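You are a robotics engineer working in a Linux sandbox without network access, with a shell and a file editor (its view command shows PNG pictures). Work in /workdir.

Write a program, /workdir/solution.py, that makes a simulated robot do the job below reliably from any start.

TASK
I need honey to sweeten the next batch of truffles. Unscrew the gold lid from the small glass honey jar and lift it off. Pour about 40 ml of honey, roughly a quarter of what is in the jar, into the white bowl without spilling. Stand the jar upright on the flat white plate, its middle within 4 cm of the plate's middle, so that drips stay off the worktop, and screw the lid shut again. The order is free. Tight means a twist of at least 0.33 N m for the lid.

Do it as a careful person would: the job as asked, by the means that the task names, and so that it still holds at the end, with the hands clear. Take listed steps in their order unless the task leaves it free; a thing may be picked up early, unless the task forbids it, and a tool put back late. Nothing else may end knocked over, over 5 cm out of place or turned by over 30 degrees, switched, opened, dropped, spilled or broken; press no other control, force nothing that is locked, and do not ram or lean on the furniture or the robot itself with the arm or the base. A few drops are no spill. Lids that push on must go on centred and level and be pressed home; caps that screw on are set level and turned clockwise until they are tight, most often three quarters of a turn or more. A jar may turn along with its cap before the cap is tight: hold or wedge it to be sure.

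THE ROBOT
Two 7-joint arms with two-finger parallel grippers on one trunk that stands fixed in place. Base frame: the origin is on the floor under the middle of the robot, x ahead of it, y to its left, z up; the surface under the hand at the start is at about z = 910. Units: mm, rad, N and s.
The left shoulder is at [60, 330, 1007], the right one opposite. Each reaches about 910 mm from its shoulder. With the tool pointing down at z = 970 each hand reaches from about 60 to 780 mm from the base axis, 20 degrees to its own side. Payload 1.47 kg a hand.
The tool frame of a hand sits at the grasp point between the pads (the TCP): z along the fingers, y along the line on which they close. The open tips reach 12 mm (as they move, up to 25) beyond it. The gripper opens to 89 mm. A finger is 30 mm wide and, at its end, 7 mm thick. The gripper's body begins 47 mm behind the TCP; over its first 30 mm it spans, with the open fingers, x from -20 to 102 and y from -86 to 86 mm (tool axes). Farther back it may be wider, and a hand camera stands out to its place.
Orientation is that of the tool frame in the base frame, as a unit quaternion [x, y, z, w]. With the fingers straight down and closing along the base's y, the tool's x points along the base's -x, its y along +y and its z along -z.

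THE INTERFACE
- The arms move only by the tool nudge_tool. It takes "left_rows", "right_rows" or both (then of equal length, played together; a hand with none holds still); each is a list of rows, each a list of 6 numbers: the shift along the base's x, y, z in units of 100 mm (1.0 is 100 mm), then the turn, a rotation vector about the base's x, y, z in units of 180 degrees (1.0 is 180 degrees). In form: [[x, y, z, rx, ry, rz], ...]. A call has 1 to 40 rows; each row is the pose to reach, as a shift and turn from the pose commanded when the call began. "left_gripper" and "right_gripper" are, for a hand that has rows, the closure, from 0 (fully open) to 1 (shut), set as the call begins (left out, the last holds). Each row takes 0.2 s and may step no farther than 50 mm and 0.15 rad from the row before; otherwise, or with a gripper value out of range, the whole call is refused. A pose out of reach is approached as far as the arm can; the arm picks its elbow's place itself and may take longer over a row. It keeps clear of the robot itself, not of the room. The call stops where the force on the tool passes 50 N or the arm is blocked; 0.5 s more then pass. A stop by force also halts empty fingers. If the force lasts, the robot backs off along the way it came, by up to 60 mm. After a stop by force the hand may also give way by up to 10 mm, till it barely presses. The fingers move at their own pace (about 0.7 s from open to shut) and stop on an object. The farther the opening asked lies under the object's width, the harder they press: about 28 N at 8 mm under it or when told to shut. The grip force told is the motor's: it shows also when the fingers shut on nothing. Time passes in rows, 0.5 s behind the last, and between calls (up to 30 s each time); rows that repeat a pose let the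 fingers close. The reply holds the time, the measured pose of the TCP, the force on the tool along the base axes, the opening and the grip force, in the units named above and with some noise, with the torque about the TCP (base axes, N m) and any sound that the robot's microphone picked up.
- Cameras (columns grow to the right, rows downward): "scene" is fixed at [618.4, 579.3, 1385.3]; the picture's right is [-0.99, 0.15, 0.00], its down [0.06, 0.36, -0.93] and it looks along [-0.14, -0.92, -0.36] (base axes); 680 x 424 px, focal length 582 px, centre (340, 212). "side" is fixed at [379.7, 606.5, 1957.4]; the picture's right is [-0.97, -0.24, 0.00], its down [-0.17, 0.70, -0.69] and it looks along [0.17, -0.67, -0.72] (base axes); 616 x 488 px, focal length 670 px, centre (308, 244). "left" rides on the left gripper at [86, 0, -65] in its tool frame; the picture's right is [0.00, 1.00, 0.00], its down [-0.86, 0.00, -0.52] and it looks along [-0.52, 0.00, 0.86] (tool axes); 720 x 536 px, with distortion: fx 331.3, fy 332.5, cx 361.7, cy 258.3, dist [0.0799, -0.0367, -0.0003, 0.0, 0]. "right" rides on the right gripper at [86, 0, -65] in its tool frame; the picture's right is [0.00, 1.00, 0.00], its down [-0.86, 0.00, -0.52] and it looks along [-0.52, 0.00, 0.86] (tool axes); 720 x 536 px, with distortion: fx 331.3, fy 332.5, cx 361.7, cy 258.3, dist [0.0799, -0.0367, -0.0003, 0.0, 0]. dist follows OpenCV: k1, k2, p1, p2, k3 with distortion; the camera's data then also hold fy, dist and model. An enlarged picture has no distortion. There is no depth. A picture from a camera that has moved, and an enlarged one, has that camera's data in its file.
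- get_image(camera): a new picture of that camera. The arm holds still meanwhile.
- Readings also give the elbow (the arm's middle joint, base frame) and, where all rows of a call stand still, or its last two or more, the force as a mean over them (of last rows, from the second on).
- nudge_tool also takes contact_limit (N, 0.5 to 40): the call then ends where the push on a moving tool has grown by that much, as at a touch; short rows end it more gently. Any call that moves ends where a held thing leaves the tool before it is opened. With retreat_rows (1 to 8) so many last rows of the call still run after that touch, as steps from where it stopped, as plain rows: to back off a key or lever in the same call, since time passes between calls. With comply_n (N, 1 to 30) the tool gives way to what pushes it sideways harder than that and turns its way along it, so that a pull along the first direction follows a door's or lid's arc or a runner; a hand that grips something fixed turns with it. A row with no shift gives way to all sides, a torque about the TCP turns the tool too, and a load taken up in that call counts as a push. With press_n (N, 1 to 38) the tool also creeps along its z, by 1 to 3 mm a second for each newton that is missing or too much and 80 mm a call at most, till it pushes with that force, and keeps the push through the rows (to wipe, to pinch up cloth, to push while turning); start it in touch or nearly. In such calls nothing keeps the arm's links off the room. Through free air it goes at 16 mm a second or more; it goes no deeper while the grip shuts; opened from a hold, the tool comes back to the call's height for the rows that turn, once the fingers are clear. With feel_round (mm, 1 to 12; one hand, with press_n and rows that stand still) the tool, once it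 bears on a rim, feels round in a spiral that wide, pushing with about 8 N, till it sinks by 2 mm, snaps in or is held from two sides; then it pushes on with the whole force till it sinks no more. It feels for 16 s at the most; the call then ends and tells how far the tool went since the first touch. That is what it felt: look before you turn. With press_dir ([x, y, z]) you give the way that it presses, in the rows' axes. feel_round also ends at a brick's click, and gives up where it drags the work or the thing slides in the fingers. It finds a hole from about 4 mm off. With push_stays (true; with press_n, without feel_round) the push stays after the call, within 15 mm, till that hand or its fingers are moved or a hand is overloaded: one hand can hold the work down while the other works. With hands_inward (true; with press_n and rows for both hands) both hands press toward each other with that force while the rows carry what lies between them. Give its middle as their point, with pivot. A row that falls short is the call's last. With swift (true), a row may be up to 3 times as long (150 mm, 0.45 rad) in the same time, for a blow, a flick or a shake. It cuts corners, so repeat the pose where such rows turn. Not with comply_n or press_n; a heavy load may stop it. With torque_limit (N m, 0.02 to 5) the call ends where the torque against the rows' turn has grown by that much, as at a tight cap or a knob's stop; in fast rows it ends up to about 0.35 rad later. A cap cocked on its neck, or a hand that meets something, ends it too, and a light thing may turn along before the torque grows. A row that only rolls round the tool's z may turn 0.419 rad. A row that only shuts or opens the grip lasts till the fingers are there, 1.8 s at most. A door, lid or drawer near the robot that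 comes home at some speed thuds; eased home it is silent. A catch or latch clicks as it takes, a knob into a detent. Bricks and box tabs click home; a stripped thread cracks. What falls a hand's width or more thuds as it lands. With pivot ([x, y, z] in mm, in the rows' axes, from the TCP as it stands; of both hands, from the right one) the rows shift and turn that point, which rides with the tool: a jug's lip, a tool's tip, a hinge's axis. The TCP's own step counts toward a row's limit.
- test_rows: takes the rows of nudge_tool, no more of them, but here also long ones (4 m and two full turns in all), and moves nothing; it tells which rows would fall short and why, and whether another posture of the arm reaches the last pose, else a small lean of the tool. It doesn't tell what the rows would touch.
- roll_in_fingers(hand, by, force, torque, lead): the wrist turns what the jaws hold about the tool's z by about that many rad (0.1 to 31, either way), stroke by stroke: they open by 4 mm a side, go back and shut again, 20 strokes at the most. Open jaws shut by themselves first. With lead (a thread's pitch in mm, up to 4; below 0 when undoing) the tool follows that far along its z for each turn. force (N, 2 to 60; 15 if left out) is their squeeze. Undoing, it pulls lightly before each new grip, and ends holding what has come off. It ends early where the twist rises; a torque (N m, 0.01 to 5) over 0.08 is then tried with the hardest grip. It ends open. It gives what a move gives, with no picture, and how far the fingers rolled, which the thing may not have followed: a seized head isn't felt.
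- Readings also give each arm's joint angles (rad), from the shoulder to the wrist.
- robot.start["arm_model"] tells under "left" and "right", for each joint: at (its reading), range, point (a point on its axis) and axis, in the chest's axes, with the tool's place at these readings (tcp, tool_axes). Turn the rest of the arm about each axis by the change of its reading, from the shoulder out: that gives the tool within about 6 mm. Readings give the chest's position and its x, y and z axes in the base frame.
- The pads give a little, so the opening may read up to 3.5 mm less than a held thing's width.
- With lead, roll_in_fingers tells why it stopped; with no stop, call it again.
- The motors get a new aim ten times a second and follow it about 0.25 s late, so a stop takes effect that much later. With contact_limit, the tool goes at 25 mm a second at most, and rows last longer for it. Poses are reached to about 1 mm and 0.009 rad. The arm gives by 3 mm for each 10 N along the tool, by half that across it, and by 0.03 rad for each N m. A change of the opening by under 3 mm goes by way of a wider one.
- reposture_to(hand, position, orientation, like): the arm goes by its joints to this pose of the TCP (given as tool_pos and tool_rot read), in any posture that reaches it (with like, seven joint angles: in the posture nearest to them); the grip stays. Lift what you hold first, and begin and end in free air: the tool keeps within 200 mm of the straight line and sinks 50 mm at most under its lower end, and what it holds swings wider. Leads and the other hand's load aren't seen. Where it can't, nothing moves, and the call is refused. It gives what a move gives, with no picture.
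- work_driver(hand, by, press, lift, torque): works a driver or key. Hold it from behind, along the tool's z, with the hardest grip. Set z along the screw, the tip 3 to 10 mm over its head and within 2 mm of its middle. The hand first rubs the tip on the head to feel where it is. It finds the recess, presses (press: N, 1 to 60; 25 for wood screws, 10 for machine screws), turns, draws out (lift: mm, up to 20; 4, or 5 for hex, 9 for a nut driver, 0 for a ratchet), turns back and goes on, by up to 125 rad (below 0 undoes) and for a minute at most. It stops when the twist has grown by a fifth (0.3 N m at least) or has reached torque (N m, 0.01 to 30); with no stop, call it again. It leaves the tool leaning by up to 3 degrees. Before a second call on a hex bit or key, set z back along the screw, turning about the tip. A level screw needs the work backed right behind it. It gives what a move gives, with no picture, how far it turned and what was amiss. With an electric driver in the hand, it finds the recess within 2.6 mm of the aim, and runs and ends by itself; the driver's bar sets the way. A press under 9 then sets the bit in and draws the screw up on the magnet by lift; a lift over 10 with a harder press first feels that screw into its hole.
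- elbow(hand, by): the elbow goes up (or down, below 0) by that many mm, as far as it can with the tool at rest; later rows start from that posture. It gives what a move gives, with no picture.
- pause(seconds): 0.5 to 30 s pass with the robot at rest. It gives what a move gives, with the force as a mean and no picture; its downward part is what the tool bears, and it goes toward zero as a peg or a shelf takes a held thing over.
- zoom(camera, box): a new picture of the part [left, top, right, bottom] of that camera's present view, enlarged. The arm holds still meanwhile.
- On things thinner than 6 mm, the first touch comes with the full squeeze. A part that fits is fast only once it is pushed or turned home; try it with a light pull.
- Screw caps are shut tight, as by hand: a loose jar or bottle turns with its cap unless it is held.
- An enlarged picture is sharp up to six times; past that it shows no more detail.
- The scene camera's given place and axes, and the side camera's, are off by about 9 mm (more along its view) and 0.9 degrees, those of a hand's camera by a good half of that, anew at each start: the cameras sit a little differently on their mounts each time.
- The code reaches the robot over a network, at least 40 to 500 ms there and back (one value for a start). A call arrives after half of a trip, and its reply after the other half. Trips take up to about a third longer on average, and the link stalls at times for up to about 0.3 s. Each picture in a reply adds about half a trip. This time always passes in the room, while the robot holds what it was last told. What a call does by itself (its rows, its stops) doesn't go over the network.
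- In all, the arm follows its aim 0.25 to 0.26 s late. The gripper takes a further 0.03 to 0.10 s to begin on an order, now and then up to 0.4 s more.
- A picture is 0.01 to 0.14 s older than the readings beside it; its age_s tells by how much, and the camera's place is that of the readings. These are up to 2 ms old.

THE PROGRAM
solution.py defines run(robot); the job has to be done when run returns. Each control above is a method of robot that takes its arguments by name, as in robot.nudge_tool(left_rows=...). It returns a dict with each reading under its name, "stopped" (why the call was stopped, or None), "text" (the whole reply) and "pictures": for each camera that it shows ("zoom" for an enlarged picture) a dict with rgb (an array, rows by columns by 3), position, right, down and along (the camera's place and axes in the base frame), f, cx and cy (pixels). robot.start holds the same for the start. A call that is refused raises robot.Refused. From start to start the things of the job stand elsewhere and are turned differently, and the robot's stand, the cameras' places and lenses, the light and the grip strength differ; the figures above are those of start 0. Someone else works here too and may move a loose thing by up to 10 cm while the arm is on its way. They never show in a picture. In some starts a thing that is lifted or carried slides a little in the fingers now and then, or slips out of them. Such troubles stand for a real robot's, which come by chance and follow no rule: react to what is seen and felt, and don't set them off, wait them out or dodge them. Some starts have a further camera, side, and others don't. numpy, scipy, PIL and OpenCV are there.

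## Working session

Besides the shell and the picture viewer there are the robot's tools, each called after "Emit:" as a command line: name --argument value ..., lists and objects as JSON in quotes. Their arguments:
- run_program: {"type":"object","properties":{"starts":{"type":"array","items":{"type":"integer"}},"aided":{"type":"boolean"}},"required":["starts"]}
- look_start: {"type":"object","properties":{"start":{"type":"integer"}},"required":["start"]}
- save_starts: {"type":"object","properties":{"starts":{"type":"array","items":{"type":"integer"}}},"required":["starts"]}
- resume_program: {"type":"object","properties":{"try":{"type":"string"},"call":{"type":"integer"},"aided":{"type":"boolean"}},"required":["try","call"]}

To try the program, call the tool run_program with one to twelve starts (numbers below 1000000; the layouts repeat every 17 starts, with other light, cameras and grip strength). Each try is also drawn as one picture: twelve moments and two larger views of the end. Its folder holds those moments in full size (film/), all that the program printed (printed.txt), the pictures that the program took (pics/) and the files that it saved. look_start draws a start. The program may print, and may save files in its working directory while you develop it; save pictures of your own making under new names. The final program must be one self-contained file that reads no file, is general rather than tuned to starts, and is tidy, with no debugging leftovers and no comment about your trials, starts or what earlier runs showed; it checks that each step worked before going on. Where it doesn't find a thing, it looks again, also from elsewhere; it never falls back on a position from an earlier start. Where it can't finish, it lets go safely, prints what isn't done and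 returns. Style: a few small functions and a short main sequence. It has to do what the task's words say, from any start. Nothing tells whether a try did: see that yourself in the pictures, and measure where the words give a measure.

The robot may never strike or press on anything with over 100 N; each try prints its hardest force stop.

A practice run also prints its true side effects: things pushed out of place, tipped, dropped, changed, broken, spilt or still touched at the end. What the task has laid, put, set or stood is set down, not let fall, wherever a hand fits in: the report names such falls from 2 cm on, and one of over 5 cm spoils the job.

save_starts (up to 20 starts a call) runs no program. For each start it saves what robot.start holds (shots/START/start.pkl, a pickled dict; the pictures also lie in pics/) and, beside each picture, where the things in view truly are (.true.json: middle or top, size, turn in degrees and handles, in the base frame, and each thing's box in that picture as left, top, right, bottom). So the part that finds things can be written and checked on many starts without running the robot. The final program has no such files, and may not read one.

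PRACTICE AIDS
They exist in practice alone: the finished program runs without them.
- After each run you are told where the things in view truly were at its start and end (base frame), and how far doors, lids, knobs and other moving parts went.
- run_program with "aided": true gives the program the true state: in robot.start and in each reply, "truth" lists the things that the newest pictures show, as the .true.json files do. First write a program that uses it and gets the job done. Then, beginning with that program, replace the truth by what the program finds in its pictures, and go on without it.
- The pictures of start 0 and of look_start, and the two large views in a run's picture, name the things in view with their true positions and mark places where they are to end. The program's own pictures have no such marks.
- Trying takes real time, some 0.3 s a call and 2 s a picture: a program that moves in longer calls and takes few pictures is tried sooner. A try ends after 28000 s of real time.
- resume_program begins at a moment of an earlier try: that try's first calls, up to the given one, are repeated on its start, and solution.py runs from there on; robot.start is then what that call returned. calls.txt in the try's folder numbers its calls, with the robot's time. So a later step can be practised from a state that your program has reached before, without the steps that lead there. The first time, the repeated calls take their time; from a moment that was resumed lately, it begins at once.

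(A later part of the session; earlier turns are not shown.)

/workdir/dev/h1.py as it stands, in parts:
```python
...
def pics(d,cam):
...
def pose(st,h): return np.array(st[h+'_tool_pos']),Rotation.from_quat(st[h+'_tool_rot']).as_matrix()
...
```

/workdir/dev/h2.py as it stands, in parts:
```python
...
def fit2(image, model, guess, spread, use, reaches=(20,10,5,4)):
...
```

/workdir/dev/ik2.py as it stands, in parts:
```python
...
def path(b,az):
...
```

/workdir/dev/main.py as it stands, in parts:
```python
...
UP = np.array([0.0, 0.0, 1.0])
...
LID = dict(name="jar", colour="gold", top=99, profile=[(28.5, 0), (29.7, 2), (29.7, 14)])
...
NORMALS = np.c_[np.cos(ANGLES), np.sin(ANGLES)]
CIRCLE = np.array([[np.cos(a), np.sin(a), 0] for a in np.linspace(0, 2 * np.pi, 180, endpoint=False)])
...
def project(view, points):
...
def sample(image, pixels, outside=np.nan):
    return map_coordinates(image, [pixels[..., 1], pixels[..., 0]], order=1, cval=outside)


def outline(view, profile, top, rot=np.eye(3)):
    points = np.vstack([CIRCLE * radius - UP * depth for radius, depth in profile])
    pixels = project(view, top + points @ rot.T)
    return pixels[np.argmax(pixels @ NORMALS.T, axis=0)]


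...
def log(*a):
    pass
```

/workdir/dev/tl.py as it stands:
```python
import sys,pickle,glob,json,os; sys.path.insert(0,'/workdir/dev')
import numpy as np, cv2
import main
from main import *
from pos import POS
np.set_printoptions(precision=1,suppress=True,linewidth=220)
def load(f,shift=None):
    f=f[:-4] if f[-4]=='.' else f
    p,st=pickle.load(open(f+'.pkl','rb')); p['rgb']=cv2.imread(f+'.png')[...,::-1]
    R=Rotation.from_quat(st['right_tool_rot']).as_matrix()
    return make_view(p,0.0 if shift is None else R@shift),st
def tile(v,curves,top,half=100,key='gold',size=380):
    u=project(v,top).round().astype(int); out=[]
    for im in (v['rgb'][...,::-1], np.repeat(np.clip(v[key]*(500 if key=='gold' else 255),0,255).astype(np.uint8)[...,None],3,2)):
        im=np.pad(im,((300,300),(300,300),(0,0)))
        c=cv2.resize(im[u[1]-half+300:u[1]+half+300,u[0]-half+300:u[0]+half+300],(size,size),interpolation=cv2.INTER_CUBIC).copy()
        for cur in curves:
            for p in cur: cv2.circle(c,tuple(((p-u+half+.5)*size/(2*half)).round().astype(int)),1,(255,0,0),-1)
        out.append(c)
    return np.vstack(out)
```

```bash
cd /workdir; cat > dev/h3.py <<'E'
import sys; sys.path.insert(0,'/workdir/dev')
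from h1 import *
from h2 import fit2
SHIFTS=np.mgrid[-24:25:3,-24:25:3,-24:25:3].reshape(3,-1).T
def silhouette(view, profile, top, rot=np.eye(3)):
    points = top+np.vstack([CIRCLE * radius - UP * depth for radius, depth in profile])@ rot.T
    return points[np.argmax(project(view, points) @ NORMALS.T, axis=0)]
def coarse(view,image,points,use,w=5):
    px=project(view,points[use]+SHIFTS[:,None]); n=w*NORMALS[use]
    return SHIFTS[np.mean(sample(image,px-n,0)-sample(image,px+n,0),1).argmax()]
def lids():
    use=np.ones(72,bool); E=[]
    for n in (28,29,30,31,32,33,34,35,36,37,38,39):
        d=f'runs/020_start{n}'
        sh=np.array(re.findall(r'# aim \[(.*?)\]',open(d+'/log.txt').read())[0].split(),float)[2:]
        for f,tr in pics(d,'right'):
            if 'lid' not in tr: continue
            p,st=pickle.load(open(f+'.pkl','rb')); pos,R=pose(st,'right')
            top=tr['lid'][0]+7*UP
            if np.linalg.norm(top-pos)>35 or tr['lid'][1]>8: continue
            v,st=load(f,sh); t0=time.time()
            exp=pos+3*R[:,2]
            g=exp+coarse(v,v['gold'],silhouette(v,LID['profile'],exp),use)
            q,m,rms=fit2(v['gold'],lambda t:outline(v,LID['profile'],t),g,[30,30,30],use,(12,6,4))
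            E.append(q-top)
            print(f[-12:],'rel',(top-pos)@R,'coarse',g-top,'fit',q-top,round(m,2),round(rms,2),round(time.time()-t0,2))
    print(np.mean(E,0),np.std(E,0))
if __name__=='__main__': lids()
E
python dev/h3.py
```

```text
start28/v014 rel [0.6 1.4 5.9] coarse [-1.7  1.2 -3.5] fit [ 0.1  0.4 -0.4] 0.58 1.26 0.06
start28/v018 rel [ 0.  -0.2  6.2] coarse [-1.1 -0.5 -3. ] fit [ 0.6  0.2 -0.9] 0.6 1.22 0.04
start28/v025 rel [ 0.  -0.3  5.7] coarse [-0.9 -0.5 -3.5] fit [-0.8  0.1 -2.6] 0.69 1.2 0.04
start28/v032 rel [-0.2 -0.4  3.3] coarse [-0.2  0.4  0.3] fit [ 0.4  1.  -0.4] 0.88 0.67 0.04
start28/v071 rel [-0.   0.3  2. ] coarse [ 3.  -0.3 -1. ] fit [ 1.   0.1 -0.4] 0.89 0.75 0.04
start28/v080 rel [-0.1  0.5  2. ] coarse [-0.1 -0.5 -1. ] fit [ 1.3  0.3 -1.6] 0.86 0.79 0.04
start28/v083 rel [-4.5 -0.3  4.8] coarse [ 0.5  0.1 -1.2] fit [ 0.9 -0.1  0.1] 0.68 1.09 0.04
start28/v091 rel [-2.9  0.2  1.4] coarse [-0.1  0.1 -1.6] fit [ 0.4  1.3 -1. ] 0.71 1.05 0.04
start28/v100 rel [1.  0.6 2.2] coarse [-0.7  0.9 -3.9] fit [ 0.1  0.7 -1.6] 0.72 1.06 0.04
start28/v103 rel [1.3 0.3 3.4] coarse [1.8 0.7 0.3] fit [ 0.1  1.  -0.1] 0.76 0.89 0.04
start29/v013 rel [-1.   0.4  2.7] coarse [0.8 0.7 2.7] fit [-0.6 -0.1  0.4] 0.71 0.97 0.04
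start29/v017 rel [-1.4  0.2  2.7] coarse [ 1.3  0.6 -0.3] fit [-0.2  0.5 -1. ] 0.79 0.82 0.04
start29/v023 rel [-1.9  0.2  4.3] coarse [-1.2  0.7 -1.7] fit [-0.1  0.7  0.1] 0.68 1.05 0.04
start29/v028 rel [0.3 0.6 4.7] coarse [ 0.4 -0.6 -1.3] fit [-0.3  0.4  0.2] 0.83 0.79 0.04
start29/v068 rel [-0.3 -0.6  4.1] coarse [-0.3  0.6  1.1] fit [-0.3  1.  -0.2] 0.94 0.6 0.04
start29/v076 rel [-0.3  0.2  4.1] coarse [-0.2 -0.2 -1.9] fit [-0.4  0.4 -0.7] 0.86 0.71 0.04
start29/v079 rel [0.1 0.5 4.8] coarse [0.3 0.4 1.8] fit [-1.1  0.7 -0.4] 0.75 0.94 0.04
start29/v086 rel [ 1.9 -0.   1. ] coarse [-1.9 -0.3 -2. ] fit [-1.1  0.3 -0.1] 0.69 1.07 0.04
start29/v093 rel [ 0.7 -0.3  3.3] coarse [-0.7 -0.2  0.3] fit [-1.   0.   0.2] 0.81 0.98 0.04
start29/v096 rel [ 0.7 -0.3  3.2] coarse [-3.7 -0.2 -2.8] fit [-1.3  0.1 -0.2] 0.76 0.94 0.04
start30/v013 rel [0.6 0.3 4.3] coarse [-0.8  0.   1.2] fit [-1.   0.1  0.3] 0.71 1.03 0.04
start30/v018 rel [0.3 0.1 4.6] coarse [-3.5 -0.1 -1.5] fit [-1.3  0.3  0.1] 0.67 1.09 0.04
start30/v024 rel [-1.7  0.3  5. ] coarse [-1.7  0.6 -0.8] fit [-0.4  0.7  0.2] 0.74 1.13 0.04
start30/v029 rel [-0.2  0.4  2.6] coarse [-0.2 -0.4 -0.4] fit [-0.3  0.8 -0.5] 0.79 0.96 0.04
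start30/v068 rel [-0.4 -0.   2.2] coarse [-0.4  0.  -0.8] fit [-0.2  0.9 -0.5] 0.83 0.88 0.04
start30/v074 rel [-0.5  0.3  3.4] coarse [-0.5 -0.4  0.4] fit [-0.4  0.8  0.1] 0.71 1.02 0.04
start30/v077 rel [-1.   0.2  3.3] coarse [-2.1  2.5 -2.7] fit [-1.2  0.7 -0. ] 0.69 1.0 0.04
start30/v084 rel [ 1.6 -0.1  2. ] coarse [-1.5 -0.4 -1. ] fit [-0.6  0.1  0.7] 0.68 1.12 0.05
start30/v091 rel [1.9 0.2 2.8] coarse [-1.9  0.3 -0.2] fit [-1.2  0.6  0.1] 0.69 1.06 0.04
start30/v094 rel [1.6 0.  2.3] coarse [-1.6  0.1 -0.7] fit [-1.3  0.1  0. ] 0.75 0.98 0.05
start31/v013 rel [0.4 1.7 2.4] coarse [-3.6 -1.4 -0.6] fit [-0.6  0.3  1.4] 0.68 1.02 0.04
start31/v028 rel [1.8 3.1 3.1] coarse [-2.3 -0.3  0.1] fit [-1.   0.6  1.2] 0.71 1.05 0.04
start31/v032 rel [ 1.4 -1.   4.1] coarse [-1.1 -1.3 -1.9] fit [-0.3  0.1  0.7] 0.78 1.0 0.04
start31/v038 rel [ 2.  -0.6  5. ] coarse [-1.8 -1.1 -1. ] fit [-0.4  0.1  0.4] 0.62 1.11 0.04
start31/v043 rel [0.8 0.4 3.7] coarse [-2.2 -0.3  0.7] fit [-1.4  0.8  0.7] 0.83 0.76 0.04
start31/v082 rel [ -1.2   1.  -14.9] coarse [ 1.9  1.9 -2.9] fit [ 0.3  0.9 -0.3] 0.49 1.38 0.05
start31/v089 rel [ -2.   -0.2 -14. ] coarse [-1.8  0.   1. ] fit [-0.7  1.2  0.6] 0.54 1.31 0.04
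start31/v092 rel [-0.8 -0.2 -1.2] coarse [-2.2  0.1 -1.2] fit [-0.1  0.7  0.3] 0.67 1.1 0.04
start31/v099 rel [2.3 0.9 5.3] coarse [0.5 0.5 2.3] fit [0.1 0.6 1.1] 0.62 1.22 0.04
start31/v106 rel [0.7 0.2 5.1] coarse [-0.7  0.4 -1. ] fit [-1.2  0.   0.2] 0.74 0.96 0.05
start31/v109 rel [0.2 0.3 5. ] coarse [-3.2  0.4 -1. ] fit [-0.2  0.1  1.1] 0.79 0.96 0.05
start32/v013 rel [1.8 0.8 6.4] coarse [-3.2 -0.4 -3.7] fit [-0.6  1.1 -0.8] 0.64 1.22 0.06
start32/v017 rel [1.8 0.4 5.8] coarse [-2.8  2.6 -4.2] fit [-1.8  1.4 -3.3] 0.6 1.21 0.05
start32/v024 rel [-1.4  1.7  6.2] coarse [-0.6  1.6  0.5] fit [-2.4  1.  -3.2] 0.71 1.05 0.04
start32/v030 rel [0.3 0.2 1.4] coarse [ 0.3 -0.2 -1.6] fit [ 0.2 -0.3 -0.6] 0.85 0.79 0.04
start32/v069 rel [ 0.  -0.1  1.2] coarse [-0.   0.1 -1.8] fit [ 0.3  0.4 -0.6] 0.86 0.75 0.04
start32/v079 rel [ 0.7 -0.2  1. ] coarse [ 3.7  0.3 -2. ] fit [ 1.4  0.4 -1. ] 0.75 0.97 0.05
start32/v082 rel [-1.2 -0.5  0.9] coarse [ 0.7  1.9 -2.1] fit [ 0.1  1.9 -1.6] 0.67 1.0 0.04
start32/v089 rel [-1.1  0.6  2.3] coarse [-2.   0.8 -3.7] fit [-0.9  1.9 -1.2] 0.76 1.01 0.05
start32/v096 rel [ 2.2 -0.5  3.9] coarse [-2.3 -0.2 -2.5] fit [-0.   0.9 -1.6] 0.71 1.07 0.06
start32/v100 rel [ 1.8 -0.6  5.6] coarse [ 0.7 -0.4 -0.7] fit [-0.2  0.9 -0.5] 0.72 0.94 0.04
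start33/v013 rel [2.2 0.3 4.9] coarse [ 0.4 -0.   1.4] fit [-1.1 -0.5  0. ] 0.71 1.02 0.04
start33/v017 rel [ 1.7 -0.   4.8] coarse [-2.  -0.6 -1.6] fit [-0.7 -0.3 -0.7] 0.75 0.97 0.04
start33/v023 rel [ 1.2 -0.1  5.1] coarse [-1.5 -0.5 -1.1] fit [-0.7 -0.9 -1.1] 0.61 1.15 0.04
start33/v028 rel [-0.2 -0.4  2.1] coarse [-0.2  0.4 -0.9] fit [-0.5 -0.1 -0.9] 0.93 0.65 0.04
start33/v067 rel [-0.6  0.6  2.2] coarse [-0.5 -0.6 -0.8] fit [-0.3 -0.8 -0.4] 0.94 0.64 0.04
start33/v074 rel [-0.8  0.1  2.8] coarse [-0.7 -0.2 -0.2] fit [-0.5 -0.6 -0.4] 0.89 0.72 0.04
start33/v077 rel [-0.7 -0.1  2.7] coarse [ 0.5 -0.5 -0.3] fit [-0.8 -0.5 -1.5] 0.65 0.97 0.04
start33/v084 rel [2.4 0.4 0.3] coarse [0.6 0.1 0.3] fit [-1.1 -0.  -0.3] 0.69 1.1 0.04
start33/v091 rel [-0.1  0.1  2.9] coarse [-2.9  0.1 -3.1] fit [-1.6 -0.4 -1.6] 0.71 1.07 0.04
start33/v094 rel [-0.1  0.   4.1] coarse [-2.9 -0.  -1.9] fit [-1.1 -0.8 -0.6] 0.71 1.13 0.04
start34/v013 rel [-0.4 -1.1  3.4] coarse [ 0.8 -0.8  0.4] fit [-0.6 -0.9 -0. ] 0.81 0.92 0.04
start34/v017 rel [-0.8 -0.6  2.8] coarse [ 0.9 -0.4 -0.2] fit [-0.8 -1.1 -0.8] 0.75 0.92 0.04
start34/v023 rel [0.4 1.1 5.1] coarse [-3.7 -2.  -3.9] fit [-0.8 -0.7 -1.3] 0.68 1.15 0.04
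start34/v028 rel [-1.1 -0.3  2.9] coarse [ 1.9  0.2 -3.1] fit [ 1.7 -0.6 -1.5] 0.86 0.76 0.04
start34/v068 rel [-1.   0.5  2.7] coarse [ 2.1 -0.6 -0.3] fit [ 2.  -0.9 -0.8] 0.93 0.59 0.04
start34/v076 rel [-1.9  0.1 -3.5] coarse [ 1.1 -0.3 -0.5] fit [ 1.5 -0.9 -0.8] 0.89 0.78 0.04
start34/v079 rel [0.9 1.3 1.3] coarse [-1.4 -2.4 -1.7] fit [-0.7 -1.3 -1.9] 0.53 1.4 0.05
start34/v086 rel [ 0.7 -0.1  0.1] coarse [-0.7 -0.2 -2.9] fit [-0.7 -0.6 -1.7] 0.51 1.36 0.04
start34/v093 rel [ 3.  -0.3  5.6] coarse [-0.7  0.  -1.4] fit [-0.6 -1.  -0.7] 0.6 1.16 0.05
start34/v096 rel [3.6 0.5 5.2] coarse [-7.   0.8 -8. ] fit [-0.8 -0.3 -1.1] 0.61 1.11 0.05
start35/v013 rel [-1.3 -0.3  3. ] coarse [-1.7  0.   0. ] fit [ 0.5 -0.4  1.3] 0.74 1.06 0.05
start35/v017 rel [-1.3 -0.8  3.4] coarse [ 1.4 -0.4  0.4] fit [ 0.1 -0.9 -0.1] 0.79 0.93 0.04
start35/v024 rel [-2.4 -0.1  4.6] coarse [-0.7  0.5 -1.4] fit [ 0.4 -0.  -0.3] 0.67 1.11 0.04
start35/v029 rel [-0.9  0.   2. ] coarse [ 2.1 -0.1 -1. ] fit [ 1.4  0.3 -0.4] 0.79 0.9 0.04
start35/v068 rel [ 0.1 -0.4  2.5] coarse [ 3.1  0.4 -0.5] fit [ 1.9  0.3 -0.1] 0.67 1.01 0.04
start35/v074 rel [-0.7 -0.1  2.4] coarse [ 2.3 -0.  -0.6] fit [ 0.9  0.  -0.4] 0.68 1.02 0.04
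start35/v077 rel [-1.9  0.9  1.2] coarse [-1.   2.5 -1.8] fit [ 0.3  0.8 -0.9] 0.78 0.89 0.04
start35/v084 rel [1.  0.1 1. ] coarse [-1. -0.  1.] fit [ 0.  -0.   0.5] 0.65 1.12 0.04
start35/v091 rel [0.3 0.4 5.1] coarse [-0.6  0.4 -1. ] fit [0.4 0.4 0.3] 0.74 1.03 0.04
start35/v094 rel [ 0.5 -0.   5.4] coarse [-0.8  0.1 -0.7] fit [-0.1 -0.1  0.9] 0.79 1.03 0.04
start36/v013 rel [ 0.  -0.   2.4] coarse [-3.  -3.  -3.6] fit [-0.2 -1.6 -0.7] 0.71 1.03 0.04
start36/v017 rel [0.4 0.3 1.8] coarse [-3.5 -2.8 -4.2] fit [-1.  -1.3 -2.1] 0.76 1.04 0.04
start36/v023 rel [-0.3 -0.2  3. ] coarse [-2.7 -3.1 -3. ] fit [-0.4 -1.3 -1.8] 0.69 1.11 0.04
start36/v028 rel [0.5 0.1 2.8] coarse [ 3.5 -0.1 -3.2] fit [ 1.  -0.2 -1.2] 0.82 0.86 0.05
start36/v067 rel [ -0.8  -0.2 -12.1] coarse [-0.8  0.3 -0.1] fit [ 0.2  0.4 -0.4] 0.85 0.88 0.04
start36/v076 rel [ -0.6   0.6 -17.9] coarse [-0.5 -0.5  0.1] fit [ 0.8 -0.4 -0.5] 0.65 1.06 0.04
start37/v013 rel [-0.1  0.8  3.5] coarse [-0.1  0.8  0.5] fit [-0.6  0.5  0.5] 0.62 1.11 0.04
start37/v017 rel [0.4 0.1 3.6] coarse [-0.4 -0.   0.6] fit [-0.8  0.8  0.1] 0.75 0.92 0.04
start37/v023 rel [0.6 0.7 3.4] coarse [-0.8  0.5 -2.6] fit [-0.2  0.7 -0.6] 0.68 1.09 0.04
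start37/v028 rel [-0.2  0.1  3.4] coarse [-0.2 -0.1  0.4] fit [ 0.3  0.6 -0.2] 0.82 0.82 0.04
start37/v067 rel [ 0.4 -0.2  2.8] coarse [ 0.4  0.2 -0.2] fit [ 0.2  0.8 -0.2] 0.86 0.75 0.04
start37/v073 rel [-0.1 -0.1  3.9] coarse [-0.1  0.1  0.9] fit [ 0.4  0.8 -0.2] 0.78 0.94 0.04
start37/v076 rel [-1.5  0.1  4. ] coarse [-1.9  2.  -2. ] fit [-0.2  0.8 -0.2] 0.68 1.03 0.04
start37/v083 rel [0.7 0.6 2.6] coarse [-0.8  0.5 -0.4] fit [0.3 0.4 0.2] 0.71 1.09 0.04
start37/v090 rel [ 1.5 -0.4  4.7] coarse [-1.7 -0.1 -1.5] fit [-0.9  0.4  0.3] 0.74 1.02 0.05
start37/v093 rel [0.7 0.1 4.2] coarse [-0.8  0.2  1.1] fit [-0.   0.5  0.4] 0.83 0.82 0.04
start38/v020 rel [-0.2  0.8  3.9] coarse [ 0.1  0.8 -2.1] fit [ 0.9  0.9 -0. ] 0.71 1.08 0.04
start38/v024 rel [-0.   0.2  3. ] coarse [-0.   0.2 -3. ] fit [ 0.8  1.2 -1. ] 0.79 0.87 0.04
start38/v031 rel [-0.7  0.5  5.2] coarse [ 0.5  0.6 -0.8] fit [ 1.6  1.7 -0. ] 0.72 1.09 0.04
start38/v036 rel [0.2 0.3 3.5] coarse [ 0.2 -0.3  0.5] fit [ 0.5 -0.  -0.5] 0.86 0.77 0.04
start38/v075 rel [ 0.  -0.3  3.5] coarse [-0.   0.3  0.5] fit [ 0.2  0.7 -0.5] 0.88 0.64 0.04
start38/v082 rel [-0.6 -0.1  3.4] coarse [-0.6  0.   0.4] fit [ 0.3  0.5 -0.6] 0.56 1.29 0.04
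start38/v085 rel [-0.9  0.1  3.9] coarse [ 0.8  2.6 -2.1] fit [ 1.7  0.7 -1.1] 0.57 1.18 0.06
start38/v092 rel [-1.4 -0.2  2.1] coarse [ 1.4 -0.  -0.9] fit [ 1.8  1.  -0.1] 0.68 1.12 0.06
start38/v099 rel [-1.9 -0.3  3.1] coarse [-1.3  2.  -2.9] fit [ 1.1  0.7 -1. ] 0.67 1.15 0.04
start38/v102 rel [-1.8 -0.   3.5] coarse [-1.4  2.3 -2.5] fit [ 0.8  0.8 -1. ] 0.78 0.98 0.06
start39/v013 rel [-0.7 -0.9  2.8] coarse [-2.1 -0.7 -0.2] fit [-0.1 -0.7  0.5] 0.75 1.09 0.04
start39/v017 rel [-0.6  0.   3.6] coarse [0.6 0.2 0.6] fit [ 0.1 -0.6  0.1] 0.76 0.97 0.04
start39/v023 rel [-1.2  0.1  4.1] coarse [1.1 0.4 1.1] fit [ 0.4 -0.3 -0.4] 0.67 1.16 0.06
start39/v028 rel [-0.1  0.3 -1.1] coarse [ 2.9 -0.3 -1.1] fit [ 2.1 -0.9  0.1] 0.74 0.95 0.04
start39/v091 rel [ 0.1  0.5 -1.1] coarse [ 3.1 -0.5 -1.1] fit [ 2.  -0.6  0.1] 0.81 0.92 0.04
start39/v097 rel [-0.4  0.2 -1. ] coarse [ 2.6 -0.2 -1. ] fit [ 1.6 -0.8  0.1] 0.72 0.98 0.04
start39/v100 rel [ 0.9 -0.8 -0.6] coarse [-1.2 -0.2 -0.6] fit [-1.  -0.3 -0.2] 0.56 1.14 0.04
start39/v107 rel [-0.5  0.5  1.6] coarse [ 0.4  0.6 -1.4] fit [ 0.1 -0.2 -0.5] 0.68 1.15 0.04
start39/v114 rel [0.3 0.  3.1] coarse [-0.3  0.1  0.1] fit [-0.1 -0.2 -0.7] 0.81 0.93 0.05
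start39/v117 rel [-0.2 -0.2  4.3] coarse [-0.  -0.3  1.3] fit [-0.1 -0.5 -0.1] 0.76 0.91 0.04
[-0.1  0.2 -0.4] [0.9 0.7 0.8]
```

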